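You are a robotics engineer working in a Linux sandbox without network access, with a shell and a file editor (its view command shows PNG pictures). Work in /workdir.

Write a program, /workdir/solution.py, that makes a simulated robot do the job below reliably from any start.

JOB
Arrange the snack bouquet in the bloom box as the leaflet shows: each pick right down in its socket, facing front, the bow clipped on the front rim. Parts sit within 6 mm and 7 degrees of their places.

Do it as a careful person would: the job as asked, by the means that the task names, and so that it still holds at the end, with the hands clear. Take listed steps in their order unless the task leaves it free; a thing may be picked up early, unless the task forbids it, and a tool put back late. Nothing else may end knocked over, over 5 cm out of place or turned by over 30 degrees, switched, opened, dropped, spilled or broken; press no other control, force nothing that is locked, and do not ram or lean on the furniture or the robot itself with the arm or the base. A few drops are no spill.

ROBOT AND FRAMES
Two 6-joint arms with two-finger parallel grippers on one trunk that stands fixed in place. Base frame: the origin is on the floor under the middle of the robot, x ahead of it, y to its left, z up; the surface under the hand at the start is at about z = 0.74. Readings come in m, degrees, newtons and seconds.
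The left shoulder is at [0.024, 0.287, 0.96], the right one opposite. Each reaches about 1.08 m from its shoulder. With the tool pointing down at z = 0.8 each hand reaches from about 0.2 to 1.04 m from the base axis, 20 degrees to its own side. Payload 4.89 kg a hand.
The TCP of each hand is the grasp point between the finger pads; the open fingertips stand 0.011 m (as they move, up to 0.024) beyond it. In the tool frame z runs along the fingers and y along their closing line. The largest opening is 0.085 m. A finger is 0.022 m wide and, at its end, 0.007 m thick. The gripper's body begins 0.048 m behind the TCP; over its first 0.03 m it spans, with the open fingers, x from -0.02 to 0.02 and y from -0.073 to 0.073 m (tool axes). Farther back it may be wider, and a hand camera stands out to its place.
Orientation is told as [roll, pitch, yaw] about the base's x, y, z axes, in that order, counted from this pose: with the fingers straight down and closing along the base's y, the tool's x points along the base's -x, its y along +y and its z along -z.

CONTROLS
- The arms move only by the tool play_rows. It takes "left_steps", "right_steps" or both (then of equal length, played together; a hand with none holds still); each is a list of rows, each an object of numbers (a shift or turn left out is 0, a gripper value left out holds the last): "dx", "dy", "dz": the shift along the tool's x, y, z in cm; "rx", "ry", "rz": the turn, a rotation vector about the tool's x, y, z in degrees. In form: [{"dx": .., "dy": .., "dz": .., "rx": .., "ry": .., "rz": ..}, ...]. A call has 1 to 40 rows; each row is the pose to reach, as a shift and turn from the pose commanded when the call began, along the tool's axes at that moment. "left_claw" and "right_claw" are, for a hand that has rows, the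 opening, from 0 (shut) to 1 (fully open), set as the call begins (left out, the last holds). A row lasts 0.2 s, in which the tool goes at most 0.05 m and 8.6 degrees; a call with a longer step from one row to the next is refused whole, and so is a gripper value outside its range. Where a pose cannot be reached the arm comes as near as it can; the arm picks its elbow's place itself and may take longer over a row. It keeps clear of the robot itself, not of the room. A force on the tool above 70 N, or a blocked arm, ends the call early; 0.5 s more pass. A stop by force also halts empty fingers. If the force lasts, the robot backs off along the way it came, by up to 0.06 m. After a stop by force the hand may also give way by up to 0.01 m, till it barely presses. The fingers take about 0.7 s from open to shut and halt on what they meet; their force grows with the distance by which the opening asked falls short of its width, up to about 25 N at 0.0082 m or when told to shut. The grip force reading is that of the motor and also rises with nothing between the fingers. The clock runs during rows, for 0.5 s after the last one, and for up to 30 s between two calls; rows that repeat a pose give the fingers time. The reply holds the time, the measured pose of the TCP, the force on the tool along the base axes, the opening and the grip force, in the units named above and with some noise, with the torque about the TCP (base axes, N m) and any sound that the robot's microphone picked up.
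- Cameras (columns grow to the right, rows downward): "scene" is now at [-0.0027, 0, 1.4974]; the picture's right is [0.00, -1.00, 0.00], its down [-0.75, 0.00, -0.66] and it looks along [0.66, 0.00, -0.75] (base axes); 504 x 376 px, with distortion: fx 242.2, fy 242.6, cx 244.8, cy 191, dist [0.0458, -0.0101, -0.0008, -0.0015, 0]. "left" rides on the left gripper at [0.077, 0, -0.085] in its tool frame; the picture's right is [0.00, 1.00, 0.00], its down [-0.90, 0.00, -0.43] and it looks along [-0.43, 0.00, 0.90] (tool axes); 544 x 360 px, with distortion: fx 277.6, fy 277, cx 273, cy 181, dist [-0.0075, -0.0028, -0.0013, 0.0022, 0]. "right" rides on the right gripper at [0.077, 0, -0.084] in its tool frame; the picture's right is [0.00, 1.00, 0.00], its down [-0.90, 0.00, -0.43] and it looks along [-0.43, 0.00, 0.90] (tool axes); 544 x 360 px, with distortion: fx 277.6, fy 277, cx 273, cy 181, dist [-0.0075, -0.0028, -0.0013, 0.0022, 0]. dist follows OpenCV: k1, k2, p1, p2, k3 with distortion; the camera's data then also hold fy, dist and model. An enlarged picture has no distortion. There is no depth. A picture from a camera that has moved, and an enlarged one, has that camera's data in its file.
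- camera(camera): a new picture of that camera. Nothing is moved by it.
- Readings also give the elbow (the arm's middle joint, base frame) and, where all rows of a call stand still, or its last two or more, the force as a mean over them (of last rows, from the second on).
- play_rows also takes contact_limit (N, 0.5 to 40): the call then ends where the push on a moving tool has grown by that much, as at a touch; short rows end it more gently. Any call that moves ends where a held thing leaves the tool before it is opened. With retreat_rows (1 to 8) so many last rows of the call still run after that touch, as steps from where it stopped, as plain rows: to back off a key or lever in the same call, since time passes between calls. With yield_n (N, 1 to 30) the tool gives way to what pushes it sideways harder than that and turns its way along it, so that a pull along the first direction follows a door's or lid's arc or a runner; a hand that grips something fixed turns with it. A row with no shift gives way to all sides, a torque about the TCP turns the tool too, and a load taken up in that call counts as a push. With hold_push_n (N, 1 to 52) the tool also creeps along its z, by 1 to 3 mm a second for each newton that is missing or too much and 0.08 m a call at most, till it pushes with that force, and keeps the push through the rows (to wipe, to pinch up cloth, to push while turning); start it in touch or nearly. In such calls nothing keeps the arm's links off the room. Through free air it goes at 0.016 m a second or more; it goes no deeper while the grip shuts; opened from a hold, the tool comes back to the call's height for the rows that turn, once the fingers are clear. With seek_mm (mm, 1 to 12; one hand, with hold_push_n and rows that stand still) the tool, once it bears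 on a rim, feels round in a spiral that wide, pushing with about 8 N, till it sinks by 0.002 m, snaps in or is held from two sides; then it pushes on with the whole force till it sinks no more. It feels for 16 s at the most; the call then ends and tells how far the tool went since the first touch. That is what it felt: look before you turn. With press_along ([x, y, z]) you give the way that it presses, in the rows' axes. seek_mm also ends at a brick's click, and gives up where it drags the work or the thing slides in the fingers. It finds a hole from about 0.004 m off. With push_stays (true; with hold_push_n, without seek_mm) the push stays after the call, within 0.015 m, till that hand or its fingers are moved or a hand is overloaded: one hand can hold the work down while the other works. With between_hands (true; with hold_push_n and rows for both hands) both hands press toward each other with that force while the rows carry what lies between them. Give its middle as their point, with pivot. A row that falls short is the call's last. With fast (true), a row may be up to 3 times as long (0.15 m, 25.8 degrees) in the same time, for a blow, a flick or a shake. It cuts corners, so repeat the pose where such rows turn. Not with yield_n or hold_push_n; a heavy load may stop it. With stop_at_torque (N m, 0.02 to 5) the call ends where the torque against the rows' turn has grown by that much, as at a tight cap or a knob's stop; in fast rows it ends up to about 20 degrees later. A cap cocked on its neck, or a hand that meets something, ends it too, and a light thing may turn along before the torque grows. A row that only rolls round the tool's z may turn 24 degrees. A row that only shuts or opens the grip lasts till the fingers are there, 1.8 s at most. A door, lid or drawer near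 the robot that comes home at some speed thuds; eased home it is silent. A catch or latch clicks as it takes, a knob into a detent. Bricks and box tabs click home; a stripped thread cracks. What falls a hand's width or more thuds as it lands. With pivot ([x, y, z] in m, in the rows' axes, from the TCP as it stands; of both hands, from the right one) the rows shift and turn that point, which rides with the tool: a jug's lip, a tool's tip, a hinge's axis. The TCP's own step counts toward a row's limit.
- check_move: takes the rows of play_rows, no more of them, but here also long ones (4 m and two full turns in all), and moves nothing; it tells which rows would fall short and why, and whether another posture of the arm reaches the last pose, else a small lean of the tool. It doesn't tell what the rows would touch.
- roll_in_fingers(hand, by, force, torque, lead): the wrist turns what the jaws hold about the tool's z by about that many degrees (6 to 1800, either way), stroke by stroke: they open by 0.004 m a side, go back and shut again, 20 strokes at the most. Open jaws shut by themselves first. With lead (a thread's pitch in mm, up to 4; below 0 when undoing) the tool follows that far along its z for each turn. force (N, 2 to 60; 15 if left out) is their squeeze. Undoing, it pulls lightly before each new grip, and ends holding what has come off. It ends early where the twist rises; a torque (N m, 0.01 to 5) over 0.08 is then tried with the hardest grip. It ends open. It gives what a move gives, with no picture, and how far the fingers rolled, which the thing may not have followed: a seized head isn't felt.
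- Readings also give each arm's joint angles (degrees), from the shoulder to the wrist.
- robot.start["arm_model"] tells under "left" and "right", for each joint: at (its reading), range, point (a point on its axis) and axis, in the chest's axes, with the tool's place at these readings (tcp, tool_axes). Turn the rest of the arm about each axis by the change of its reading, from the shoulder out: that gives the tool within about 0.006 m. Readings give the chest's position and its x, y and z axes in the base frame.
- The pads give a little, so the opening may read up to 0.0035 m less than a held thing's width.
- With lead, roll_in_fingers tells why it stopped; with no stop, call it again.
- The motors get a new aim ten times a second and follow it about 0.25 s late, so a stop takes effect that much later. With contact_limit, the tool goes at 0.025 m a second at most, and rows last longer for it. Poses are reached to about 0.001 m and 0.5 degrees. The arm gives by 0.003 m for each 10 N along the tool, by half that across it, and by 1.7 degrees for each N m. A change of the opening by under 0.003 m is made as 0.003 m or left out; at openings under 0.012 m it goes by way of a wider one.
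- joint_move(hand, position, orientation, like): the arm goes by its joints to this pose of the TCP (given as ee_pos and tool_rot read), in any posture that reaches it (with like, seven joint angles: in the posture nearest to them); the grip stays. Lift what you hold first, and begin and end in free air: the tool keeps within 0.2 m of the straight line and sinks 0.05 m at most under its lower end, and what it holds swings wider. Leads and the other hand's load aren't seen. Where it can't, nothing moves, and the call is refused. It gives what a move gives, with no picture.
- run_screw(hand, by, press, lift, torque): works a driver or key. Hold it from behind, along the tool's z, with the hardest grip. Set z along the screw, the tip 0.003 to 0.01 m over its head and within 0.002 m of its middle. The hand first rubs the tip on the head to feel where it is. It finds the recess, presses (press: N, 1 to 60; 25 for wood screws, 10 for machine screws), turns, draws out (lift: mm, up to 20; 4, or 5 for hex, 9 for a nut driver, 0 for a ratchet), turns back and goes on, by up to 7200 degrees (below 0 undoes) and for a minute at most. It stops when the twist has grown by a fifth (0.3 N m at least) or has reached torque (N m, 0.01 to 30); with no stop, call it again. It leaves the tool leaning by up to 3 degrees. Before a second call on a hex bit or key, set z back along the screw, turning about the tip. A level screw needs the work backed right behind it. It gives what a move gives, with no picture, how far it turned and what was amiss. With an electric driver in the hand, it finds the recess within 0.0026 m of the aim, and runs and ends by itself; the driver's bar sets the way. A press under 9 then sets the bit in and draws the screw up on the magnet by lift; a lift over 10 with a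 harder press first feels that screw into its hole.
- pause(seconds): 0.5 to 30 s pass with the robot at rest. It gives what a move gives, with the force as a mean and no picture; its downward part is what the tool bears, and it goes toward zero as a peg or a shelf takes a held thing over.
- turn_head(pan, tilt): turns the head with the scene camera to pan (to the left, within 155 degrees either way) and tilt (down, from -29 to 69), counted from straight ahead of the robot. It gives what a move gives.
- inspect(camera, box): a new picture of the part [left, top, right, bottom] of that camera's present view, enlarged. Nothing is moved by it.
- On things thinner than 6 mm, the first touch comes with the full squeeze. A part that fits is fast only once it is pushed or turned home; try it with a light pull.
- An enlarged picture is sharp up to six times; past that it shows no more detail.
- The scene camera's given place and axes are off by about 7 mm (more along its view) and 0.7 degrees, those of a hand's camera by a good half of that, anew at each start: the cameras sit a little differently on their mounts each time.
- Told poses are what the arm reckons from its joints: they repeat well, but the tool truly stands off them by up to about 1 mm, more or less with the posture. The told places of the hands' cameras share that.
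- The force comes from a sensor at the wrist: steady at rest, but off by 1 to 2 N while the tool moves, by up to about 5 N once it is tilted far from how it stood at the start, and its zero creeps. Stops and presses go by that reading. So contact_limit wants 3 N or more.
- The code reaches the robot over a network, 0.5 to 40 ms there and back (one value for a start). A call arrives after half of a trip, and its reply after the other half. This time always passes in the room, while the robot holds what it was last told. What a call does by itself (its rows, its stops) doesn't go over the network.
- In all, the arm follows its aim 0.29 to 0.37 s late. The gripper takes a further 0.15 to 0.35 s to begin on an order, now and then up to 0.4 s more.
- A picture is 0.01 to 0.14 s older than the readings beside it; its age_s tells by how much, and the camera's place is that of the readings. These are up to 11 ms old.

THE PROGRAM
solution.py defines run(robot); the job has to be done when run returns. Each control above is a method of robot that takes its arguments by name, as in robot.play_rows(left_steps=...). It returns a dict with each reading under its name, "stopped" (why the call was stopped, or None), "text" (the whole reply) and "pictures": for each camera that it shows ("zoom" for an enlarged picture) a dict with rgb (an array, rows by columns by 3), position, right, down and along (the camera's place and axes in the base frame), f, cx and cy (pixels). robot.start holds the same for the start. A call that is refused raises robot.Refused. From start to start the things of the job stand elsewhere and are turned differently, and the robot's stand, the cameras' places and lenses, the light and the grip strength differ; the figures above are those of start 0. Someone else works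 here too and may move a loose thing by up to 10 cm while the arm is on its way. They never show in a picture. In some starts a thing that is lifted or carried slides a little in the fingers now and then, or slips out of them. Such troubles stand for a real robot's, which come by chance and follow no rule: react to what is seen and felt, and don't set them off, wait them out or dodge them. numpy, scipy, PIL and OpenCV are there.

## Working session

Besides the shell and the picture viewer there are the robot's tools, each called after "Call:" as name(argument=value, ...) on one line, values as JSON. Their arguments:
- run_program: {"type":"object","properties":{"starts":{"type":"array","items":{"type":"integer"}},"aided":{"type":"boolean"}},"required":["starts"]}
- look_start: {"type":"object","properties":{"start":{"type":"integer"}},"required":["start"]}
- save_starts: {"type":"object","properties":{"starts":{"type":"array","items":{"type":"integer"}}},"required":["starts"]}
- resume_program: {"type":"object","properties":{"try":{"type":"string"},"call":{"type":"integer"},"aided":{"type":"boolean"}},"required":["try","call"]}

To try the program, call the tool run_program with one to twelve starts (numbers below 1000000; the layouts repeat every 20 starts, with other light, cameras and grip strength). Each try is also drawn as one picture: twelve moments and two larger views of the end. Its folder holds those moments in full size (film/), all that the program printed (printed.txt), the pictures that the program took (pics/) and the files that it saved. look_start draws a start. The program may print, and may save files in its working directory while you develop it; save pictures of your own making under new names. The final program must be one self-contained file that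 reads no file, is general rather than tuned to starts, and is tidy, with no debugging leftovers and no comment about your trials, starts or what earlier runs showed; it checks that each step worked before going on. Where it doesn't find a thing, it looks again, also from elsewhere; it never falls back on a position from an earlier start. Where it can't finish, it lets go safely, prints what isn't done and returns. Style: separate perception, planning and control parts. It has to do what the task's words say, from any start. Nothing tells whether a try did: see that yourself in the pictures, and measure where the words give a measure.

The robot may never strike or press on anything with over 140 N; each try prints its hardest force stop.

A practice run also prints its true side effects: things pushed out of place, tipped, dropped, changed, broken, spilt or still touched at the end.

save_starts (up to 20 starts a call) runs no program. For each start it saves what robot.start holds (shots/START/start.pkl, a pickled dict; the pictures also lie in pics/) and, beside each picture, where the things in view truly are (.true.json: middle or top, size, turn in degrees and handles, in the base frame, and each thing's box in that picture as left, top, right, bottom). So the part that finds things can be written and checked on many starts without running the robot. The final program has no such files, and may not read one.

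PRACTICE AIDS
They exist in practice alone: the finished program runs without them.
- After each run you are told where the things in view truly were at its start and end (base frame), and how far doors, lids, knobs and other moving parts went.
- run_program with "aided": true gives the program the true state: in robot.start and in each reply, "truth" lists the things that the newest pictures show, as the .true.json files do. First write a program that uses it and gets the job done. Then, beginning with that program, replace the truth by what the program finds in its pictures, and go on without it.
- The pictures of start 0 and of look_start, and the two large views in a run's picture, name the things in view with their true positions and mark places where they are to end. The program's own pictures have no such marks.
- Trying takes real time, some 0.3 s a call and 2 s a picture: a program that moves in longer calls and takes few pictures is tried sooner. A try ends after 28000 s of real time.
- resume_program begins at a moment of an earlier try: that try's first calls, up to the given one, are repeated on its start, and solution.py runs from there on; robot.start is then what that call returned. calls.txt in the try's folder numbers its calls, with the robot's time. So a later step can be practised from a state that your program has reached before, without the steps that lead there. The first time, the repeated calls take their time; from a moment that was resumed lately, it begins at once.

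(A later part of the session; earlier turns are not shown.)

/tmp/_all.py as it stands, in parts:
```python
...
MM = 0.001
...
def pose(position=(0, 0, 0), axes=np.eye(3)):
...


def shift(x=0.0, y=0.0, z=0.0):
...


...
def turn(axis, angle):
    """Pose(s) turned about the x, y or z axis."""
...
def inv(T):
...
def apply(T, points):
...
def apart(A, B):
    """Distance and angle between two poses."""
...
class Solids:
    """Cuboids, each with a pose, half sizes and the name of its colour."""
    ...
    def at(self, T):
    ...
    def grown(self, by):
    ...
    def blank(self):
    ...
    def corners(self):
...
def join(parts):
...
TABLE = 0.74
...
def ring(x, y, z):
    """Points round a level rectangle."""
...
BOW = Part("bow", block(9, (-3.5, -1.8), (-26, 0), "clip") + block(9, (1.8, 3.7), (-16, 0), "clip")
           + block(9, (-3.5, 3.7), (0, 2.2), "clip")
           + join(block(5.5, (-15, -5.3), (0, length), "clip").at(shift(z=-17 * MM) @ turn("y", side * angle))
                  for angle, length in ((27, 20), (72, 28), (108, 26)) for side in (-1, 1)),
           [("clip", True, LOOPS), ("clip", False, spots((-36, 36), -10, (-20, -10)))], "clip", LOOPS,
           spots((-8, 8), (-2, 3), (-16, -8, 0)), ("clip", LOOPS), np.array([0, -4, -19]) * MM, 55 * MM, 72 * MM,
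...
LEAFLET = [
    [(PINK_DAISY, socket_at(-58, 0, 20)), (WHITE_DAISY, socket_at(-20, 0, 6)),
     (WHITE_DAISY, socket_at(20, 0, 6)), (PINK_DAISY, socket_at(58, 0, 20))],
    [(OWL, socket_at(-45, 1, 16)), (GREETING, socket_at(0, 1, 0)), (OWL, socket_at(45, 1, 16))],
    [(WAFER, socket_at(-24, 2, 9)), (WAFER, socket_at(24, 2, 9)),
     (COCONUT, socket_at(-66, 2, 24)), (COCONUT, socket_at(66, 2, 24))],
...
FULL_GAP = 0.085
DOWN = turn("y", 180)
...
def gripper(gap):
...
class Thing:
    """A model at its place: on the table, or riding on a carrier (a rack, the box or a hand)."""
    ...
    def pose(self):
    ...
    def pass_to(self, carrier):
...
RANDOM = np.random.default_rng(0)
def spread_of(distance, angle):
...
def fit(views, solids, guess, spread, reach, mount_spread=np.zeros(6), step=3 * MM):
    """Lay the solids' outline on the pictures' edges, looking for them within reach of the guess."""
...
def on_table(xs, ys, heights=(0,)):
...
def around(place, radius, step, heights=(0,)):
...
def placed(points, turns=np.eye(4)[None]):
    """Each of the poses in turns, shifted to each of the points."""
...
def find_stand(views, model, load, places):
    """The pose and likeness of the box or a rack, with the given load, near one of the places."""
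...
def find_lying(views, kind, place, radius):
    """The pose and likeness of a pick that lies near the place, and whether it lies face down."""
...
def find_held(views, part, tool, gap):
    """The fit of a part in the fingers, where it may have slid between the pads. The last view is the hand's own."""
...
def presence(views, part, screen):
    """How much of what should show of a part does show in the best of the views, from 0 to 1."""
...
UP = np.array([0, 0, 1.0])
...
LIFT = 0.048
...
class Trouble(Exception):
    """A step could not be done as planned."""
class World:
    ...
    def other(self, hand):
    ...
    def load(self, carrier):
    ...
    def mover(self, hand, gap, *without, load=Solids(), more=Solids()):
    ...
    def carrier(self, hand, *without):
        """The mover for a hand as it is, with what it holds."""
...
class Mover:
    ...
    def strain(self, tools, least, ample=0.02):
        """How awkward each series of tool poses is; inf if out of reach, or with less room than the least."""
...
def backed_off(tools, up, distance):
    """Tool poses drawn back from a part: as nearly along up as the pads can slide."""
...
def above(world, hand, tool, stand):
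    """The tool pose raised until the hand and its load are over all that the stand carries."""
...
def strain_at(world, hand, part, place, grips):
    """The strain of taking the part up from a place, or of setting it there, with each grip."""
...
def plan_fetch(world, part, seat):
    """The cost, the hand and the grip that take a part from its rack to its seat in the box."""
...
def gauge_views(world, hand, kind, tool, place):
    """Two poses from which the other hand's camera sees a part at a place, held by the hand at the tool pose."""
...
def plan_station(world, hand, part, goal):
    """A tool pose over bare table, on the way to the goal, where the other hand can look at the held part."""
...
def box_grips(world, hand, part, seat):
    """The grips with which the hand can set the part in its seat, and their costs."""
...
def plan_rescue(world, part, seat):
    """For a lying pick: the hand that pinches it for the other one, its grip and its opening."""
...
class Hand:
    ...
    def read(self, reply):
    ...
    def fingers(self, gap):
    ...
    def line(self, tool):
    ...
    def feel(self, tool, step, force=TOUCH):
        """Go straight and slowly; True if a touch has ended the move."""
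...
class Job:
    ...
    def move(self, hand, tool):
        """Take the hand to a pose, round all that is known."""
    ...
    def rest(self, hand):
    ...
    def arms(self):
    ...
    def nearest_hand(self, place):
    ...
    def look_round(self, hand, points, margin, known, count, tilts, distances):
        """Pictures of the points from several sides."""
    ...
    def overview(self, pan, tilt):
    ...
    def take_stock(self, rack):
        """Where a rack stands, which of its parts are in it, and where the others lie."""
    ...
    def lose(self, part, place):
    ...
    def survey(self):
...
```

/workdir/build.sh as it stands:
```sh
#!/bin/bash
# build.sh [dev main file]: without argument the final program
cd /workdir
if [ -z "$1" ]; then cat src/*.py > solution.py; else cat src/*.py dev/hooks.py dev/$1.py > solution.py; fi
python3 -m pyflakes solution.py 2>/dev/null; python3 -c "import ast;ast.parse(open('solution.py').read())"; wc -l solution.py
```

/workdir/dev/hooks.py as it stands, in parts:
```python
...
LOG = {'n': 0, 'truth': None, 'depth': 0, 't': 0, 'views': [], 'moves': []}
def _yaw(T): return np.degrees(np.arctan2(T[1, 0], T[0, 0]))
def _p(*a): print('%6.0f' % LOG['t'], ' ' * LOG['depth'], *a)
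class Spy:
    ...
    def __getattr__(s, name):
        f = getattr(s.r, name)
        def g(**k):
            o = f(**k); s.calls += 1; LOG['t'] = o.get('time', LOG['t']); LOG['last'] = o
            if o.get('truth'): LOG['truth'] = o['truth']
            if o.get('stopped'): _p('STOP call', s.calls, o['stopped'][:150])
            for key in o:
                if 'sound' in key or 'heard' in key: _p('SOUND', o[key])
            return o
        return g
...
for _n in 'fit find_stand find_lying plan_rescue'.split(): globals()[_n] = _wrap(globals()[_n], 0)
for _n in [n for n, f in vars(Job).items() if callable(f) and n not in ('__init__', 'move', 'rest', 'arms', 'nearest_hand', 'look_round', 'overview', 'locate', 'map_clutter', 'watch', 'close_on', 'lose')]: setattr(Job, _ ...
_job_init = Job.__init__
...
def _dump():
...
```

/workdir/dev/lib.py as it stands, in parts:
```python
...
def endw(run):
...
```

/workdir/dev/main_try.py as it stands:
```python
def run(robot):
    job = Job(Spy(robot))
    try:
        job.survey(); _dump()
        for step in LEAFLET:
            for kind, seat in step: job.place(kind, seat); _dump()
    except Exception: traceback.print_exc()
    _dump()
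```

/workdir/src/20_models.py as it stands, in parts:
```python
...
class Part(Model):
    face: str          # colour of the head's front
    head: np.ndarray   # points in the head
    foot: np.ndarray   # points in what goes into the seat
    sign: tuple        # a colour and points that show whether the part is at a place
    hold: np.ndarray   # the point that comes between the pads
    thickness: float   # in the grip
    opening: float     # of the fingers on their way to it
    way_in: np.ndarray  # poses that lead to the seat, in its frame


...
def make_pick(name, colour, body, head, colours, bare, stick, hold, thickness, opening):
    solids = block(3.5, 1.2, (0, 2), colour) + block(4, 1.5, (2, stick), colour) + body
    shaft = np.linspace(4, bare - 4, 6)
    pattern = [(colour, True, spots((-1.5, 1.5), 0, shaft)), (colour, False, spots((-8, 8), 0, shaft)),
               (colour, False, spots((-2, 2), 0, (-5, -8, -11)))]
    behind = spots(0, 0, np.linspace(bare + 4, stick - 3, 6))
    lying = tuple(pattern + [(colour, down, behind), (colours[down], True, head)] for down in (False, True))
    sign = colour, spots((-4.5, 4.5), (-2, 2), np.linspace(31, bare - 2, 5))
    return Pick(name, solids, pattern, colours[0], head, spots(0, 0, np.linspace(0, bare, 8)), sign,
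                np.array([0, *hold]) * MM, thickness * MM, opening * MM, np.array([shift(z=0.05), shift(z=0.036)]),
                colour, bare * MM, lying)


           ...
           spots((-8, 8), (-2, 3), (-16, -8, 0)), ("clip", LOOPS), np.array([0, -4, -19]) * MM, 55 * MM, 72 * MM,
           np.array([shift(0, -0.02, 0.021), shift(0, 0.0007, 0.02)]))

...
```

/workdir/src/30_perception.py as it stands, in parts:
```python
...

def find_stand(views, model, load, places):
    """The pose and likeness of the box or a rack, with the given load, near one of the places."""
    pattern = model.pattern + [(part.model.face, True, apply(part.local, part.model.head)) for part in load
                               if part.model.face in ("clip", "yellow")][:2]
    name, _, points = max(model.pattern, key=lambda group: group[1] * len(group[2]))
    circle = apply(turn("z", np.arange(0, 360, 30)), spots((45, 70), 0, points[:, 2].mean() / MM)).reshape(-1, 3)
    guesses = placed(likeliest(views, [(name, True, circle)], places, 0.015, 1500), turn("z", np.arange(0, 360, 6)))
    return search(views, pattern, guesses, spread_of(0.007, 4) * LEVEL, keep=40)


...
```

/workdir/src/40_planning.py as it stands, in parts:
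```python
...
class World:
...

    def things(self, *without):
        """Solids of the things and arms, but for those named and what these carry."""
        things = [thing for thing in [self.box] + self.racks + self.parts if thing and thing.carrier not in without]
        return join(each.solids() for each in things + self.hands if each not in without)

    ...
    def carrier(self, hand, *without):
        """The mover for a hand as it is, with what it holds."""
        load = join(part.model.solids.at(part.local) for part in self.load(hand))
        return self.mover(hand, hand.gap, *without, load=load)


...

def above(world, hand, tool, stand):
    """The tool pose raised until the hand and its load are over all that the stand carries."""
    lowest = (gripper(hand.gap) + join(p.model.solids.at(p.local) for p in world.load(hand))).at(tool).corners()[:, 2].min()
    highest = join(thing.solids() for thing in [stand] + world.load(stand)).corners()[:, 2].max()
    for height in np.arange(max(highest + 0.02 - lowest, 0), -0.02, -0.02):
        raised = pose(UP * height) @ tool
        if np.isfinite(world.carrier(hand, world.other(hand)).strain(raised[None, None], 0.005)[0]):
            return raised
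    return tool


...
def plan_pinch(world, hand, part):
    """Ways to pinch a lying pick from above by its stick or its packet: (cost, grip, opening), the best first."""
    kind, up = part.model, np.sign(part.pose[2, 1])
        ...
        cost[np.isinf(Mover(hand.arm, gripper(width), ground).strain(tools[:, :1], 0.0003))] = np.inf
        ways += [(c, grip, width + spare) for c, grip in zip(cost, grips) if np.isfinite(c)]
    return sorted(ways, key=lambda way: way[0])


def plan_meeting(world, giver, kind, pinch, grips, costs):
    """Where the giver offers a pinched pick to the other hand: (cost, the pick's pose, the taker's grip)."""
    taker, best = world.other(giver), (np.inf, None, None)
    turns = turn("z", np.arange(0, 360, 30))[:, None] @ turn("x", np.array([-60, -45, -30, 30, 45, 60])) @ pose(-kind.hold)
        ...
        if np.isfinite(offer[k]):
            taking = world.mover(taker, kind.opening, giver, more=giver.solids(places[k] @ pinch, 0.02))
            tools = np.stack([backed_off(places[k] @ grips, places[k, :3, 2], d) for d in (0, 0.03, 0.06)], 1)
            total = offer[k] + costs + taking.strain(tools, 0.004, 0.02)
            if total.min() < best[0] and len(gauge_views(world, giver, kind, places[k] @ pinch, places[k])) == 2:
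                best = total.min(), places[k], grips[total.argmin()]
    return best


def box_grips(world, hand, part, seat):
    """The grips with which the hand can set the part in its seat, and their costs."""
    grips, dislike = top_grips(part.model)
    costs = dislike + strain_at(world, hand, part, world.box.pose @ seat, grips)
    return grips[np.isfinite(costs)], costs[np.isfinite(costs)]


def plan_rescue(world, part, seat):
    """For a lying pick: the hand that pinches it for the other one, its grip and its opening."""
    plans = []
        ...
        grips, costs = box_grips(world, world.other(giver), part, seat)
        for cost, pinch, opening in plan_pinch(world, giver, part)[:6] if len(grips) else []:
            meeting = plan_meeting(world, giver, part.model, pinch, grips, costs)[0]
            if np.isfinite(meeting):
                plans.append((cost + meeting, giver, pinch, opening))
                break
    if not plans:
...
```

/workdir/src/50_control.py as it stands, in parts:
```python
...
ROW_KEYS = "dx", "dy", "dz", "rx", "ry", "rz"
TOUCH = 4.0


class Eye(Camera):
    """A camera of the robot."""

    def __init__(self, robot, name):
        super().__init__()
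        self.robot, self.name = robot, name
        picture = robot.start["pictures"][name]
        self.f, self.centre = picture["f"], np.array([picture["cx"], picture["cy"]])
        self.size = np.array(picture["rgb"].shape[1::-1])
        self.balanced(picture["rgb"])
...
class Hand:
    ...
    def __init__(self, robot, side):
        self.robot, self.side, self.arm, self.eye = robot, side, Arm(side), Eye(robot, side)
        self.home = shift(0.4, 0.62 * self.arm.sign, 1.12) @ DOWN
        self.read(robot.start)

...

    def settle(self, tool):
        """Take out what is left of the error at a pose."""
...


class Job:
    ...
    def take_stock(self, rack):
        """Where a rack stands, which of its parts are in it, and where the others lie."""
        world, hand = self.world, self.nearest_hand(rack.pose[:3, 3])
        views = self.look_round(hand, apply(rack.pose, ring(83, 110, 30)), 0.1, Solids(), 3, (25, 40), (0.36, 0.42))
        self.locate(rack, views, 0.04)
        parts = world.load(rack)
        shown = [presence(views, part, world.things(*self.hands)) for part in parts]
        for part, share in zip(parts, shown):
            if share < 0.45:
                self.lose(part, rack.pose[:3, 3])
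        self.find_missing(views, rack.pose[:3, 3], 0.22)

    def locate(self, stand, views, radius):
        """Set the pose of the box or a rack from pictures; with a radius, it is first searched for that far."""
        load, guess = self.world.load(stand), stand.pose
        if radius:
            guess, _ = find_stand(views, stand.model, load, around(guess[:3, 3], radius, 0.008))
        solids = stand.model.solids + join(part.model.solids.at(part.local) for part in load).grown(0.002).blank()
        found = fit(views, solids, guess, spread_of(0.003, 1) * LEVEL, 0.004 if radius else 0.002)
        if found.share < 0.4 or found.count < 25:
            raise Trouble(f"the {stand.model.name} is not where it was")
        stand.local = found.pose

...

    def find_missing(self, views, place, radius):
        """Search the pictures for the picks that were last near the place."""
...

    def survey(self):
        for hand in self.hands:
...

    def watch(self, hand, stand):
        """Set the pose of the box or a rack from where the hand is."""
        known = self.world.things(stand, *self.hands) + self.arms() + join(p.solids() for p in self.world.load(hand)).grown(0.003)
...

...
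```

View /workdir/v.png

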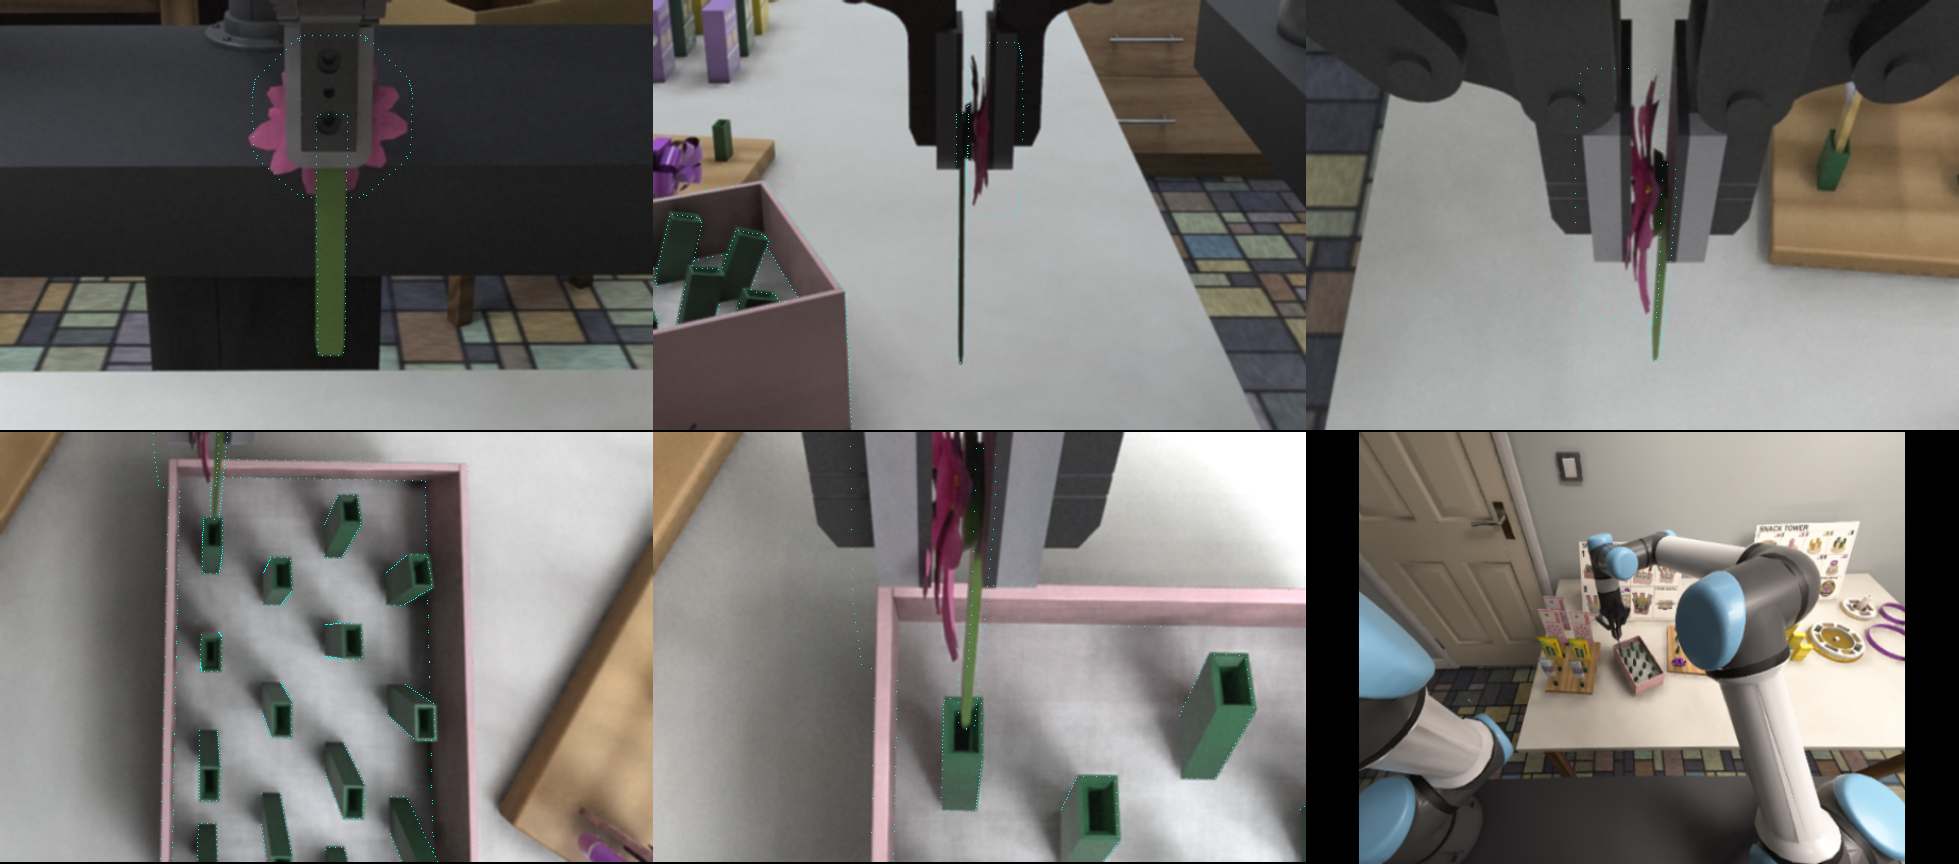

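```bash
cd /workdir && cat > solution.py <<'E'
import numpy as np
def run(robot):
    print(robot.start['text'][:900])
    a=np.array([np.sin(np.radians(0)),0,1.])
    import pickle
    r=robot.start
    for i in range(22):
        r=robot.play_rows(right_steps=[dict(dx=DX*.1,dy=DY*.1,dz=DZ*.1)]*4)
        print(i,r['right_ee_pos'],r['right_contact_force'],r['right_ft_torque'],r['stopped'])
        if np.linalg.norm(r['right_contact_force'])>22:break
E
python3 - <<'E'
import sys;sys.path.insert(0,'/workdir/dev')
from lib import *
W=endw('011');p=[q for q in W.parts if q.carrier in W.hands][0];d=-p.local[:3,2];print(d)
open('/workdir/solution.py','a').write('DX,DY,DZ=%f,%f,%f\n'%tuple(d))
E
```

```text
[-0. -0.  1.]
```

Call:
resume_program(try="runs/011_start5", call=98)

```text
start 5: the program ran to its end; ended at 289 s after 22 calls; force stops 0; side effects: bq pink1 is still touched; picture: runs/012_start5/film.png
truly, at the start (base frame, m): bloom box middle [0.53, -0.046, 0.774], turned -155.0 degrees; pink daisy pick middle [0.516, -0.292, 0.801], turned -97.0 degrees; white daisy pick middle [0.587, -0.203, 0.801], turned -97.0 degrees; white daisy pick middle [0.576, -0.299, 0.801], turned -97.0 degrees; pink daisy pick middle [0.646, -0.21, 0.801], turned -97.0 degrees; owl pick middle [0.712, -0.218, 0.828], turned -97.0 degrees; greeting pick middle [0.641, -0.306, 0.823], turned -97.0 degrees; owl pick middle [0.701, -0.313, 0.828], turned -97.0 degrees; coconut pick middle [0.455, 0.25, 0.837], turned -95.0 degrees; wafer pick middle [0.514, 0.245, 0.848], turned -95.0 degrees; wafer pick middle [0.506, 0.149, 0.848], turned -95.0 degrees; coconut pick middle [0.447, 0.154, 0.837], turned -95.0 degrees; money pick middle [0.578, 0.24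, 0.874], turned -95.0 degrees; money pick middle [0.57, 0.144, 0.874], turned -95.0 degrees; money pick middle [0.638, 0.235, 0.874], turned -95.0 degrees; clip-on bow middle [0.529, -0.196, 0.786], turned -97.0 degrees
truly, at the end (base frame, m): bloom box middle [0.53, -0.045, 0.774], turned -155.0 degrees; pink daisy pick middle [0.578, 0.024, 0.82], turned -154.0 degrees; white daisy pick middle [0.587, -0.203, 0.801], turned -97.0 degrees; pink daisy pick middle [0.647, -0.21, 0.801], turned -97.0 degrees; owl pick middle [0.712, -0.218, 0.828], turned -97.0 degrees; coconut pick middle [0.455, 0.25, 0.837], turned -95.0 degrees; wafer pick middle [0.514, 0.245, 0.848], turned -95.0 degrees; wafer pick middle [0.506, 0.149, 0.848], turned -95.0 degrees; coconut pick middle [0.447, 0.154, 0.837], turned -95.0 degrees; money pick middle [0.578, 0.24, 0.874], turned -95.0 degrees; money pick middle [0.57, 0.144, 0.874], turned -95.0 degrees; money pick middle [0.638, 0.235, 0.874], turned -95.0 degrees; clip-on bow middle [0.528, -0.197, 0.786], turned -97.0 degrees; snack rack middle [0.549, 0.194, 0.759], turned -95.0 degrees; bouquet leaflet middle [0.878, -0.028, 0.873], turned -92.0 degrees; trimmings rack middle [0.619, -0.255, 0.77], turned -97.0 degrees
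time: 256.6
left_ee_pos: [0.3998, 0.6199, 1.12]
left_tool_rot: [-0.1, -0.1, -0.1]
left_contact_force: [0.2, 0.7, 0.3]
left_ft_torque: [-0.07, 0.03, 0.02]
left_finger_gap: 0.0853
left_finger_force: 0.1
left_joint angles: [-50.5, -16.6, 0.0, 107.4, 90.8, 89.9, -50.5]
left_elbow: [-0.0119, 0.3218, 1.3668]
right_ee_pos: [0.5953, 0.0309, 0.8722]
right_tool_rot: [0.4, 20.0, 25.9]
right_contact_force: [-1.2, -0.9, -0.9]
right_ft_torque: [-0.05, -0.1, 0.04]
right_finger_gap: 0.0075
right_finger_force: 42.5
right_joint angles: [28.6, 45.5, 0.0, 63.0, 88.5, 88.7, 2.6]
right_elbow: [0.3231, -0.269, 1.2579]
right joints allow a turn about the tool's z of: [170.0, -170.0]
chest position: [0.0, -0.0001, 0.96]
chest axes: [[1.0, 0.0, 0.0], [0.0, 1.0, 0.0], [0.0, 0.0, 1.0]]
head pan, tilt: [0.1, 50.0]
stopped in row 24 (right hand): the force on the tool changed by as much as was asked; the commanded po
0 [0.5953, 0.0309, 0.8722] [-0.7, -0.3, 0.3] [-0.03, -0.06, 0.03] None
1 [0.5954, 0.0309, 0.8721] [-0.5, 0.2, 2.8] [-0.07, -0.03, 0.05] None
2 [0.5948, 0.0309, 0.8714] [0.6, -0.1, 3.6] [-0.13, -0.05, 0.06] None
3 [0.5947, 0.0309, 0.8708] [1.1, -0.1, 3.6] [-0.14, -0.02, 0.04] None
4 [0.5949, 0.0309, 0.87] [0.0, 0.5, 3.8] [-0.23, 0.09, 0.05] None
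5 [0.5941, 0.0306, 0.8686] [0.5, 0.2, 3.5] [-0.19, -0.04, 0.07] None
6 [0.5943, 0.0306, 0.8679] [-0.5, 0.2, 3.9] [-0.2, 0.06, 0.04] None
7 [0.5937, 0.0302, 0.867] [0.7, 0.4, 3.1] [-0.21, 0.01, 0.08] None
8 [0.5932, 0.0302, 0.8659] [1.3, 0.4, 2.8] [-0.18, -0.02, 0.07] None
9 [0.5932, 0.0301, 0.8651] [-0.3, 0.1, 3.4] [-0.13, 0.02, 0.06] None
10 [0.5927, 0.03, 0.8641] [1.1, 0.1, 2.9] [-0.13, -0.03, 0.06] None
11 [0.5927, 0.0299, 0.8633] [0.4, 0.5, 3.3] [-0.17, 0.07, 0.04] None
12 [0.5921, 0.0296, 0.8625] [1.3, 0.7, 2.7] [-0.23, 0.03, 0.07] None
13 [0.5916, 0.0294, 0.8609] [1.3, 0.1, 2.9] [-0.16, 0.04, 0.06] None
14 [0.5919, 0.0294, 0.8603] [0.4, 0.3, 3.6] [-0.18, 0.12, 0.05] None
15 [0.5913, 0.0293, 0.8596] [0.9, 0.3, 3.1] [-0.21, 0.05, 0.07] None
16 [0.5907, 0.0294, 0.8587] [1.9, 0.8, 4.3] [-0.16, -0.04, 0.07] None
17 [0.5906, 0.0295, 0.8585] [2.3, 0.6, 5.0] [-0.17, -0.06, 0.08] None
18 [0.5907, 0.0293, 0.8584] [2.1, 2.0, 7.5] [-0.07, -0.06, 0.03] None
19 [0.5908, 0.0296, 0.8582] [1.9, 0.4, 9.6] [-0.19, 0.0, 0.06] None
20 [0.5906, 0.0294, 0.8582] [3.5, 1.8, 11.7] [-0.11, -0.08, 0.05] None
21 [0.5906, 0.0294, 0.8581] [3.7, 2.2, 13.6] [-0.13, -0.05, 0.06] None
```

```bash
cd /workdir
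python3 - <<'E'
def sub(f,a,b):
    s=open(f).read();assert a in s,(f,a);open(f,'w').write(s.replace(a,b))
M,P,L,C=['src/%s.py'%n for n in('20_models','30_perception','40_planning','50_control')]
s=open(C).read();s=s[:s.index('\n    def watch(self')];open(C,'w').write(s)
sub(C,'''TOUCH = 4.0
''','''TOUCH = 4.0
TRIES = 8
NUDGES = np.array([(0, 0), (0, 0), (0, 1.5), (0, -1.5), (1.5, 0), (-1.5, 0)]) * MM


class Moved(Trouble):
    """The box or a rack is not where it was."""

    def __init__(self, stand):
        super().__init__(f"the {stand.model.name} is not where it was")
        self.stand = stand
''')
sub(C,'''raise Trouble(f"the {stand.model.name} is not where it was")
        stand.local''','''raise Moved(stand)
        stand.local''')
sub(C,'''    def settle(self, tool):''','''    def force(self):
        reply = self.robot.pause(seconds=1.5)
        self.read(reply)
        return np.array(reply[f"{self.side}_contact_force"])

    def settle(self, tool):''')
sub(C,'''        self.home = shift(0.4, 0.62 * self.arm.sign, 1.12) @ DOWN
''','''        self.home, self.held_gap = shift(0.4, 0.62 * self.arm.sign, 1.12) @ DOWN, 0.0
''')
sub(M,'''    way_in: np.ndarray  # poses that lead to the seat, in its frame
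''','''    way_in: tuple      # poses in the seat's frame: well clear of it, just over it, and just in it
''')
sub(M,'np.array([shift(z=0.05), shift(z=0.036)]),','(shift(z=0.05), shift(z=0.035), shift(z=0.02)),')
sub(M,'np.array([shift(0, -0.02, 0.021), shift(0, 0.0007, 0.02)]))','(shift(0, -0.02, 0.021), shift(0, 0.0007, 0.02), shift(0, 0.0007, 0.013)))')
sub(L,'''def above(world, hand, tool, stand):
    """The tool pose raised until the hand and its load are over all that the stand carries."""
    lowest = (gripper(hand.gap) + join(p.model.solids.at(p.local) for p in world.load(hand))).at(tool).corners()[:, 2].min()
    highest = join(thing.solids() for thing in [stand] + world.load(stand)).corners()[:, 2].max()
    for height in np.arange(max(highest + 0.02 - lowest, 0), -0.02, -0.02):
        raised = pose(UP * height) @ tool
        if np.isfinite(world.carrier(hand, world.other(hand)).strain(raised[None, None], 0.005)[0]):
            return raised
    return tool
''','''def above(world, hand, tool, thing):
    """The tool pose raised, as far as the arm allows, until the hand and its load are over a thing and its load."""
    lowest = (gripper(hand.gap) + world.cargo(hand)).at(tool).corners()[:, 2].min()
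    highest = (thing.model.solids + world.cargo(thing)).at(thing.pose).corners()[:, 2].max()
    tools = placed(np.outer(np.linspace(max(highest + 0.02 - lowest, 0), 0, 8), UP), tool[None])
    return tools[np.isfinite(world.carrier(hand, world.other(hand)).strain(tools[:, None], 0.005)).argmax()]
''')
sub(L,'''    def things(self, *without):''','''    def cargo(self, carrier):
        """Solids of a carrier's load, in its own frame."""
        return join(part.model.solids.at(part.local) for part in self.load(carrier))

    def things(self, *without):''')
sub(L,'''        load = join(part.model.solids.at(part.local) for part in self.load(hand))
        return self.mover(hand, hand.gap, *without, load=load)''','''        return self.mover(hand, hand.gap, *without, load=self.cargo(hand))''')
sub(C,'''        load, guess = self.world.load(stand), stand.pose
        if radius:
            guess, _ = find_stand(views, stand.model, load, around(guess[:3, 3], radius, 0.008))
        solids = stand.model.solids + join(part.model.solids.at(part.local) for part in load).grown(0.002).blank()
''','''        guess = self.search_for(stand, views, radius)[0] if radius else stand.pose
        solids = stand.model.solids + self.world.cargo(stand).grown(0.002).blank()
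''')
sub(C,'''    def locate(self, stand, views, radius):''','''    def search_for(self, stand, views, radius):
        heading = np.degrees(np.arctan2(stand.pose[1, 0], stand.pose[0, 0]))
        return find_stand(views, stand.model, self.world.load(stand), around(stand.pose[:3, 3], radius, 0.008),
                          heading + np.arange(-48, 49, 4))

    def locate(self, stand, views, radius):''')
sub(P,'def find_stand(views, model, load, places):','def find_stand(views, model, load, places, headings=range(0, 360, 6)):')
sub(P,'''places, 0.015, 1500), turn("z", np.arange(0, 360, 6)))''','''places, 0.015, 1500), turn("z", headings))''')
sub(C,'''        parts = world.load(rack)
        shown = [presence(views, part, world.things(*self.hands)) for part in parts]
        for part, share in zip(parts, shown):
            if share < 0.45:
                self.lose(part, rack.pose[:3, 3])
        self.find_missing(views, rack.pose[:3, 3], 0.22)
''','''        self.count(rack, views)
        self.find_missing(views, rack.pose[:3, 3], 0.22)

    def count(self, stand, views):
        """Strike off the parts that the pictures do not show in the box or the rack."""
        screen = self.world.things(*self.hands)
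        for part in self.world.load(stand):
            if presence(views, part, screen) < 0.45:
                self.lose(part, stand.pose[:3, 3])
''')
sub(C,'''        world, hand = self.world, self.nearest_hand(rack.pose[:3, 3])
        views = self.look_round(hand, apply(rack.pose, ring(83, 110, 30))''','''        hand = self.nearest_hand(rack.pose[:3, 3])
        views = self.look_round(hand, apply(rack.pose, ring(83, 110, 30))''')
s=open(C).read();a=s.index('    def find_missing(');b=s.index('    def survey(')
s=s[:a]+'''    def spot(self, views, kind, place, radius, *without):
        """The pose of a pick that the pictures show lying near the place, or None."""
        standing = self.world.things(*self.hands, *without)
        masked = [view.masked(standing[standing.colours != "wood"].grown(0.002)) for view in views]
        found, score = find_lying(masked, kind, place, radius)
        return found if score > 0.15 else None

    def find_missing(self, views, place, radius, reach=None):
        """Search the pictures round a place for the picks that were last within reach of it."""
        world = self.world
        for entry in list(world.missing):
            if entry[0] is not BOW and np.linalg.norm((entry[1] - place)[:2]) < (reach or radius):
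                found = self.spot(views, entry[0], place, radius)
                if found is not None:
                    world.missing = [other for other in world.missing if other is not entry]
                    world.parts.append(Thing(entry[0], found))

'''+s[b:]+'''
    def find_again(self, stand):
        """Find the box or a rack after it has been moved."""
        for hand in self.hands:
            self.park(hand)
        place = stand.pose[:3, 3]
        view = self.overview(float(np.degrees(np.arctan2(place[1], place[0]))), 50)
        found, score = self.search_for(stand, [view], 0.15)
        if score > 0.03:
            stand.local = found
        hand = self.nearest_hand(place)
        self.locate(stand, self.look_round(hand, stand.solids().corners(), 0.06, Solids(), 3, (15, 30), (0.42, 0.5)), 0.1)

    def watch(self, hand, stand):
        """Set the pose of the box or a rack from where the hand is."""
        known = self.world.things(stand, *self.hands) + self.arms() + self.world.cargo(hand).at(hand.pose).grown(0.003)
        self.locate(stand, [hand.view(stand.solids().corners(), 0.01, known)], 0)

    def hunt(self, kind):
        """Look for a missing pick: where it was last, then all over the table."""
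        world = self.world
        last = np.array([*next(place for model, place in world.missing if model is kind)[:2], TABLE])
        others = sorted(on_table((0.36, 0.56, 0.76), (-0.4, -0.2, 0, 0.2, 0.4)), key=lambda p: np.linalg.norm(p - last))
        for place in [last] + others:
            try:
                views = self.look_round(self.nearest_hand(place), place + ring(70, 70, 5), 0.08, Solids(), 3,
                                        (15, 30, 45), (0.34, 0.42))
            except Trouble:
                continue
            self.find_missing(views, place, 0.17, 2.0)
            if world.lying(kind):
                return
        raise Trouble(f"the {kind.name} is nowhere to be seen")

    def study(self, part):
        """Set the pose of a lying pick from close by."""
        kind, world = part.model, self.world
        points = apply(part.pose, np.vstack([kind.foot, kind.head]))
        middle = apply(part.pose, (0, 0, kind.bare / 2))
        views = self.look_round(self.nearest_hand(middle), points, 0.025, world.things(part, *self.hands), 3,
                                (20, 35, 50), (0.24, 0.3, 0.36))
        guess = self.spot(views, kind, middle, 0.03, part)
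        found = guess is not None and fit(views, kind.solids, guess, spread_of(0.003, (4, 4, 3)), 0.003, step=MM)
        if not found or found.share < 0.3:
            self.lose(part, middle)
            raise Trouble(f"the {kind.name} is not where it lay")
        part.local = found.pose

    def gauge(self, hand, part):
        """Measure how the part sits in the fingers, with the cameras of both hands."""
        helper, kind = self.world.other(hand), part.model
        points, views = apply(part.pose, np.vstack([kind.foot, kind.head])), []
        for tool in gauge_views(self.world, hand, kind, hand.pose, part.pose):
            self.move(helper, tool)
            views.append(helper.view(points, 0.02, self.arms(), MM))
        if len(views) < 2:
            raise Trouble(f"no room to look at the {kind.name} in the hand")
        found = find_held(views + [hand.view(points, 0.02, self.arms())], part, hand.pose, hand.gap)
        if found.share < 0.4:
            raise Trouble(f"the {kind.name} is not to be seen in the hand")
        part.local = inv(hand.pose) @ found.pose

    def audit(self):
        """Look at the box from several sides, for whether all that was set in it stands there."""
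        box = self.world.box
        hand = self.nearest_hand(box.pose[:3, 3])
        views = self.look_round(hand, apply(box.pose, ring(95, 56, 80)), 0.03, self.world.things(box, *self.hands), 4,
                                (35, 50), (0.32, 0.4))
        self.locate(box, views, 0)
        self.count(box, views)

    # ---- handling ----

    def grasp(self, hand, part, grip, width):
        """From a little way off, close the fingers on a part."""
        goal = part.pose @ grip
        if hand.feel(goal, 2 * MM):
            if apart(hand.pose, goal)[0] > 0.004:
                raise Trouble(f"the fingers met something on their way to the {part.model.name}")
            hand.line(hand.pose @ shift(z=-0.5 * MM))
        hand.fingers(0)
        if not 0.4 * width < hand.gap < width + 0.006:
            raise Trouble(f"the fingers did not close on the {part.model.name}")
        hand.held_gap = hand.gap
        part.pass_to(hand)

    def take(self, hand, part, grip):
        """Draw a part out of its rack."""
        world, rack = self.world, part.carrier
        self.rest(world.other(hand))
        hand.fingers(FULL_GAP)
        self.move(hand, above(world, hand, backed_off(part.pose @ grip, UP, LIFT), rack))
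        self.watch(hand, rack)
        hand.fingers(part.model.opening)
        self.move(hand, backed_off(part.pose @ grip, UP, LIFT))
        try:
            self.grasp(hand, part, grip, part.model.thickness)
        except Trouble:
            self.withdraw(hand, part.model.opening)
            self.take_stock(rack)
            if hand.gap < 0.001 and part in world.parts:
                self.lose(part, rack.pose[:3, 3])
            raise
        hand.feel(pose(UP * LIFT) @ hand.pose, 4 * MM, 12)

    def pick_up(self, part, seat):
        """Pinch a lying pick and lift it."""
        world = self.world
        self.study(part)
        hand, pinch, width, opening = plan_rescue(world, part, seat)
        self.rest(world.other(hand))
        hand.fingers(opening)
        self.move(hand, backed_off(part.pose @ pinch, UP, LIFT))
        view = hand.view(apply(part.pose, part.model.foot), 0.04, self.arms())
        if presence([view], part, world.things(*self.hands)) < 0.2:
            raise Trouble(f"the {part.model.name} is not where it lay")
        try:
            self.grasp(hand, part, pinch, width)
        except Trouble:
            self.withdraw(hand, opening)
            raise
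        hand.feel(backed_off(hand.pose, UP, LIFT), 3 * MM, 12)

    def hand_over(self, giver, part, seat):
        """Give a pinched pick to the other hand, which takes it by its head."""
        world, kind, taker = self.world, part.model, self.world.other(giver)
        grips, costs = box_grips(world, taker, part, seat)
        _, place, _ = plan_meeting(world, giver, kind, inv(part.local), grips, costs)
        if place is None:
            raise Trouble(f"no room to pass the {kind.name} from hand to hand")
        self.move(giver, place @ inv(part.local))
        self.gauge(giver, part)
        cost, grip = plan_taking(world, giver, kind, giver.pose, part.pose, grips, costs)
        if np.isinf(cost):
            raise Trouble(f"the {kind.name} has slid too far in the fingers")
        taker.fingers(kind.opening)
        self.move(taker, backed_off(part.pose @ grip, part.pose[:3, 2], LIFT))
        try:
            self.grasp(taker, part, grip, kind.thickness)
        except Trouble:
            self.withdraw(taker, kind.opening)
            raise
        self.withdraw(giver, giver.gap + 0.02)
        self.rest(giver)

    def push_home(self, hand, part, tool):
        """Push a part from just over its seat right down; how hard the seat held it back, or None if it missed."""
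        axis = part.pose[:3, 2]

        def left():
            return (hand.pose - tool(0))[:3, 3] @ axis

        if hand.feel(tool(part.model.way_in[2][2, 3]), MM):
            return None
        free = hand.force() @ axis
        hand.feel(tool(0.007), MM, 25)
        drag = hand.force() @ axis - free
        for force in (8, 16, 28):
            if hand.feel(tool(-0.009), MM, force) and left() < 0.002:
                print("home", drag, left())
                return drag
        return None

    def set_in(self, hand, part, seat, attempt):
        """Take the held part to its seat and let it go there."""
        world, kind, box = self.world, part.model, self.world.box
        clear, over, _ = (shift(*NUDGES[attempt % len(NUDGES)]) @ T for T in kind.way_in)

        def tool(offset):
            return box.pose @ seat @ offset @ inv(part.local)

        self.move(hand, plan_station(world, hand, part, tool(clear)))
        self.gauge(hand, part)
        self.rest(world.other(hand))
        self.move(hand, above(world, hand, tool(clear), box))
        self.watch(hand, box)
        self.move(hand, tool(clear))
        self.watch(hand, box)
        hand.feel(tool(over), 2 * MM)
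        hand.settle(tool(over))
        drag = self.push_home(hand, part, lambda height: tool(shift(*over[:2, 3], height)))
        if drag is None or (drag < 1 and not attempt and kind is not BOW):
            hand.feel(tool(over), 2 * MM, 30)
            hand.feel(tool(clear), 2 * MM, 10)
            raise Trouble(f"the {kind.name} did not go into its seat")
        part.carrier, part.local = box, seat
        hand.fingers(kind.opening)
        hand.feel(backed_off(hand.pose, part.pose[:3, 2], LIFT), 4 * MM)

    def withdraw(self, hand, opening):
        """Open the fingers and draw them back."""
        hand.fingers(opening)
        hand.feel(hand.pose @ shift(z=-LIFT), 4 * MM, 8)

    def park(self, hand):
        """Take a hand out of the way; one that holds a part stays over the table."""
        if self.world.load(hand):
            place = self.world.bare[0] + (0, 0.1 * hand.arm.sign, hand.pose[2, 3] - TABLE)
            self.move(hand, above(self.world, hand, pose(place, hand.pose[:3, :3]), self.world.racks[1]))
        else:
            self.rest(hand)

    def lay_down(self, hand, part):
        """Lower a held part onto bare table and let it go."""
        tool = plan_station(self.world, hand, part, hand.pose)
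        self.move(hand, tool)
        lowest = (part.solids() + gripper(hand.gap).at(tool)).corners()[:, 2].min()
        hand.feel(pose(UP * (TABLE - lowest)) @ tool, 2 * MM)
        self.lose(part, part.pose[:3, 3])
        self.withdraw(hand, FULL_GAP)

    # ---- the job ----

    def held(self):
        """The part that is in a hand; one that has slipped out is struck off."""
        for hand in self.hands:
            for part in self.world.load(hand):
                hand.fingers(0)
                if hand.gap > 0.4 * hand.held_gap:
                    return part
                self.lose(part, part.pose[:3, 3])
                hand.fingers(part.model.opening)
        return None

    def fetch(self, kind, seat):
        """Get a part of the kind into a hand."""
        world = self.world
        plans = [(*plan_fetch(world, part, seat), part) for part in world.racked(kind)]
        if plans:
            cost, hand, grip, part = min(plans, key=lambda plan: plan[0])
            if np.isinf(cost):
                raise Trouble(f"no grip takes the {kind.name} to its place")
            self.take(hand, part, grip)
            return part
        if not world.lying(kind):
            self.hunt(kind)
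        part = world.lying(kind)[RANDOM.integers(len(world.lying(kind)))]
        self.pick_up(part, seat)
        return part

    def place(self, kind, seat):
        """Fill one seat, going on from where things stand after each trouble."""
        moved, attempt = None, -1
        for _ in range(TRIES):
            try:
                part = self.held()
                if moved:
                    self.find_again(moved)
                    moved = None
                part = part or self.fetch(kind, seat)
                if kind is not BOW and abs(part.local[1, 0]) > 0.7:
                    self.hand_over(part.carrier, part, seat)
                attempt += 1
                self.set_in(part.carrier, part, seat, attempt)
                return
            except Trouble as trouble:
                print(f"{kind.name}: {trouble}")
                moved = trouble.stand if isinstance(trouble, Moved) else moved
        part = self.held()
        if part:
            self.lay_down(part.carrier, part)

    def empty_seats(self, steps):
        filled = [part.local for part in self.world.load(self.world.box)] if self.world.box else []
        return [(kind, seat) for step in steps for kind, seat in step if not any(seat is local for local in filled)]

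    def arrange(self):
        for step in LEAFLET:
            for _ in range(2):
                seats = self.empty_seats([step])
                if not seats:
                    break
                while seats:
                    self.place(*seats.pop(int(np.argmax([bool(self.world.racked(kind)) for kind, _ in seats]))))
                self.audit()
'''
open(C,'w').write(s)
sub(L,'''    def cargo(self''','''    def racked(self, kind):
        return [part for part in self.parts if part.model is kind and part.carrier in self.racks]

    def lying(self, kind):
        return [part for part in self.load(None) if part.model is kind]

    def cargo(self''')
sub(L,'(cost, grip, opening), the best first','(cost, grip, width, opening), the best first')
sub(L,'ways += [(c, grip, width + spare)','ways += [(c, grip, width, width + spare)')
sub(L,'for cost, pinch, opening in plan_pinch','for cost, pinch, *gaps_used in plan_pinch')
sub(L,'plans.append((cost + meeting, giver, pinch, opening))','plans.append((cost + meeting, giver, pinch, *gaps_used))')
sub(L,'its grip and its opening."""','its grip, the width gripped and the opening."""')
sub(L,'''            taking = world.mover(taker, kind.opening, giver, more=giver.solids(places[k] @ pinch, 0.02))
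            tools = np.stack([backed_off(places[k] @ grips, places[k, :3, 2], d) for d in (0, 0.03, 0.06)], 1)
            total = offer[k] + costs + taking.strain(tools, 0.004, 0.02)
            if total.min() < best[0] and len(gauge_views(world, giver, kind, places[k] @ pinch, places[k])) == 2:
                best = total.min(), places[k], grips[total.argmin()]
    return best''','''            cost = offer[k] + plan_taking(world, giver, kind, places[k] @ pinch, places[k], grips, costs)[0]
            if cost < best[0] and len(gauge_views(world, giver, kind, places[k] @ pinch, places[k])) == 2:
                best = cost, places[k]
    return best''')
sub(L,'''(cost, the pick's pose, the taker's grip)."""
    taker, best = world.other(giver), (np.inf, None, None)''','''the cost and the pick's pose."""
    taker, best = world.other(giver), (np.inf, None)''')
sub(L,'''def plan_meeting(''','''def plan_taking(world, giver, kind, tool, place, grips, costs):
    """The cost and the grip with which the other hand takes a pick that the giver holds at a place."""
    taking = world.mover(world.other(giver), kind.opening, giver, more=giver.solids(tool, giver.gap + 0.02))
    tools = np.stack([backed_off(place @ grips, place[:3, 2], d) for d in (0, LIFT / 2, LIFT)], 1)
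    total = costs + taking.strain(tools, 0.004, 0.02)
    return total.min(), grips[total.argmin()]


def plan_meeting(''')
sub(L,'giver.solids(tool, giver.gap + 0.02)','giver.solids(tool, 0.03)')
sub(L,'''    costs = dislike + strain_at(world, hand, part, world.box.pose @ seat, grips)
    return grips[np.isfinite(costs)], costs[np.isfinite(costs)]''','''    return grips, dislike + strain_at(world, hand, part, world.box.pose @ seat, grips)''')
sub(L,'[:6] if len(grips) else []','[:6] if np.isfinite(costs).any() else []')
sub(L,'"""The grips with which the hand can set the part in its seat, and their costs."""','"""The grips from above, and the cost of setting the part in its seat with each."""')
sub(C,'_, place, _ = plan_meeting','_, place = plan_meeting')
H='dev/hooks.py'
sub(H,"'watch', 'close_on', 'lose')","'watch', 'grasp', 'search_for', 'spot', 'count', 'held', 'empty_seats', 'find_missing', 'push_home', 'fetch', 'arrange', 'survey')")
open('dev/main_try.py','w').write('''def run(robot):
    job = Job(Spy(robot)); t0 = time.process_time()
    try:
        job.survey(); _dump(); job.arrange()
        for h in job.hands: job.rest(h)
    except Exception: traceback.print_exc()
    _dump()
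    print('END', [k.name for k, _ in job.empty_seats(LEAFLET)], 'cpu', time.process_time() - t0)
''')
sub(H,"def _p(*a): print('%6.0f' % LOG['t'], ' ' * LOG['depth'], *a)","""_logf = open('log.txt', 'w'); _print = print
def print(*a):
    _print(*a, file=_logf, flush=True)
    if a and str(a[0]).startswith('END'): _print(*a)
def _p(*a): print('%5.0f c%d' % (LOG['t'], LOG.get('calls', 0)), ' ' * LOG['depth'], *a)""")
sub(H,"s.calls += 1;","s.calls += 1; LOG['calls'] = s.calls;")
sub(H,"        f = getattr(s.r, name)\n","        f = getattr(s.r, name)\n        if name == 'Refused': return f\n")
sub(H,"if o.get('stopped'): _p('STOP call', s.calls, o['stopped'][:150])","if o.get('stopped') and 'as much as was' not in o['stopped']: _p('STOP', o['stopped'][:250])")
E
./build.sh main_try
```

```text
1691 solution.py
```

Call:
run_program(starts=[5], aided=true)

```text
start 5: the program ran to its end; ended at 1125 s after 481 calls; force stops 0; side effects: none; picture: runs/013_start5/film.png
truly, at the start (base frame, m): bloom box middle [0.53, -0.046, 0.774], turned -155.0 degrees; pink daisy pick middle [0.516, -0.292, 0.801], turned -97.0 degrees; white daisy pick middle [0.587, -0.203, 0.801], turned -97.0 degrees; white daisy pick middle [0.576, -0.299, 0.801], turned -97.0 degrees; pink daisy pick middle [0.646, -0.21, 0.801], turned -97.0 degrees; owl pick middle [0.712, -0.218, 0.828], turned -97.0 degrees; greeting pick middle [0.641, -0.306, 0.823], turned -97.0 degrees; owl pick middle [0.701, -0.313, 0.828], turned -97.0 degrees; coconut pick middle [0.455, 0.25, 0.837], turned -95.0 degrees; wafer pick middle [0.514, 0.245, 0.848], turned -95.0 degrees; wafer pick middle [0.506, 0.149, 0.848], turned -95.0 degrees; coconut pick middle [0.447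, 0.154, 0.837], turned -95.0 degrees; money pick middle [0.578, 0.24, 0.874], turned -95.0 degrees; money pick middle [0.57, 0.144, 0.874], turned -95.0 degrees; money pick middle [0.638, 0.235, 0.874], turned -95.0 degrees; clip-on bow middle [0.529, -0.196, 0.786], turned -97.0 degrees
truly, at the end (base frame, m): bloom box middle [0.53, -0.045, 0.774], turned -155.0 degrees; pink daisy pick middle [0.577, 0.027, 0.821], turned -156.0 degrees; white daisy pick middle [0.533, 0.007, 0.823], turned -158.0 degrees; white daisy pick middle [0.399, 0.006, 0.748], turned -150.0 degrees; pink daisy pick middle [0.647, -0.21, 0.801], turned -97.0 degrees; owl pick middle [0.712, -0.218, 0.828], turned -97.0 degrees; coconut pick middle [0.455, 0.25, 0.837], turned -95.0 degrees; wafer pick middle [0.514, 0.245, 0.848], turned -95.0 degrees; wafer pick middle [0.506, 0.149, 0.848], turned -95.0 degrees; coconut pick middle [0.447, 0.154, 0.837], turned -95.0 degrees; money pick middle [0.578, 0.24, 0.874], turned -95.0 degrees; money pick middle [0.57, 0.144, 0.874], turned -95.0 degrees; money pick middle [0.638, 0.235, 0.874], turned -95.0 degrees; clip-on bow middle [0.529, -0.197, 0.786], turned -97.0 degrees; snack rack middle [0.549, 0.194, 0.759], turned -95.0 degrees; trimmings rack middle [0.62, -0.255, 0.77], turned -97.0 degrees
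Traceback (most recent call last):
  File "solution.py", line 1687, in run
    job.survey(); _dump(); job.arrange()
                           ~~~~~~~~~~~^^
  File "solution.py", line 1589, in arrange
    self.place(*seats.pop(int(np.argmax([bool(self.world.racked(kind)) for kind, _ in seats]))))
    ~~~~~~~~~~^^^^^^^^^^^^^^^^^^^^^^^^^^^^^^^^^^^^^^^^^^^^^^^^^^^^^^^^^^^^^^^^^^^^^^^^^^^^^^^^^^
  File "solution.py", line 1643, in g
    try: r = f(*a, **k)
             ~^^^^^^^^^
  File "solution.py", line 1576, in place
    self.lay_down(part.carrier, part)
    ~~~~~~~~~~~~~^^^^^^^^^^^^^^^^^^^^
  File "solution.py", line 1643, in g
    try: r = f(*a, **k)
             ~^^^^^^^^^
  File "solution.py", line 1523, in lay_down
    hand.feel(pose(UP * (TABLE - lowest)) @ tool, 2 * MM)
    ~~~~~~~~~^^^^^^^^^^^^^^^^^^^^^^^^^^^^^^^^^^^^^^^^^^^^
  File "solution.py", line 1670, in _f
    r = _feel(s, tool, step, force)
  File "solution.py", line 1129, in feel
    return self.play(between(self.pose, tool, step), contact_limit=force)
           ~~~~~~~~~^^^^^^^^^^^^^^^^^^^^^^^^^^^^^^^^^^^^^^^^^^^^^^^^^^^^^
  File "solution.py", line 1107, in play
    raise Trouble(why)
<run_path>.Trouble: stopped in row 17 (right hand): the held thing left the tool; the commanded pose is now the measured one
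END ['white daisy', 'pink daisy', 'owl', 'greeting', 'owl', 'wafer', 'wafer', 'coconut', 'coconut', 'money', 'money', 'money', 'bow'] cpu 46.952570126
```

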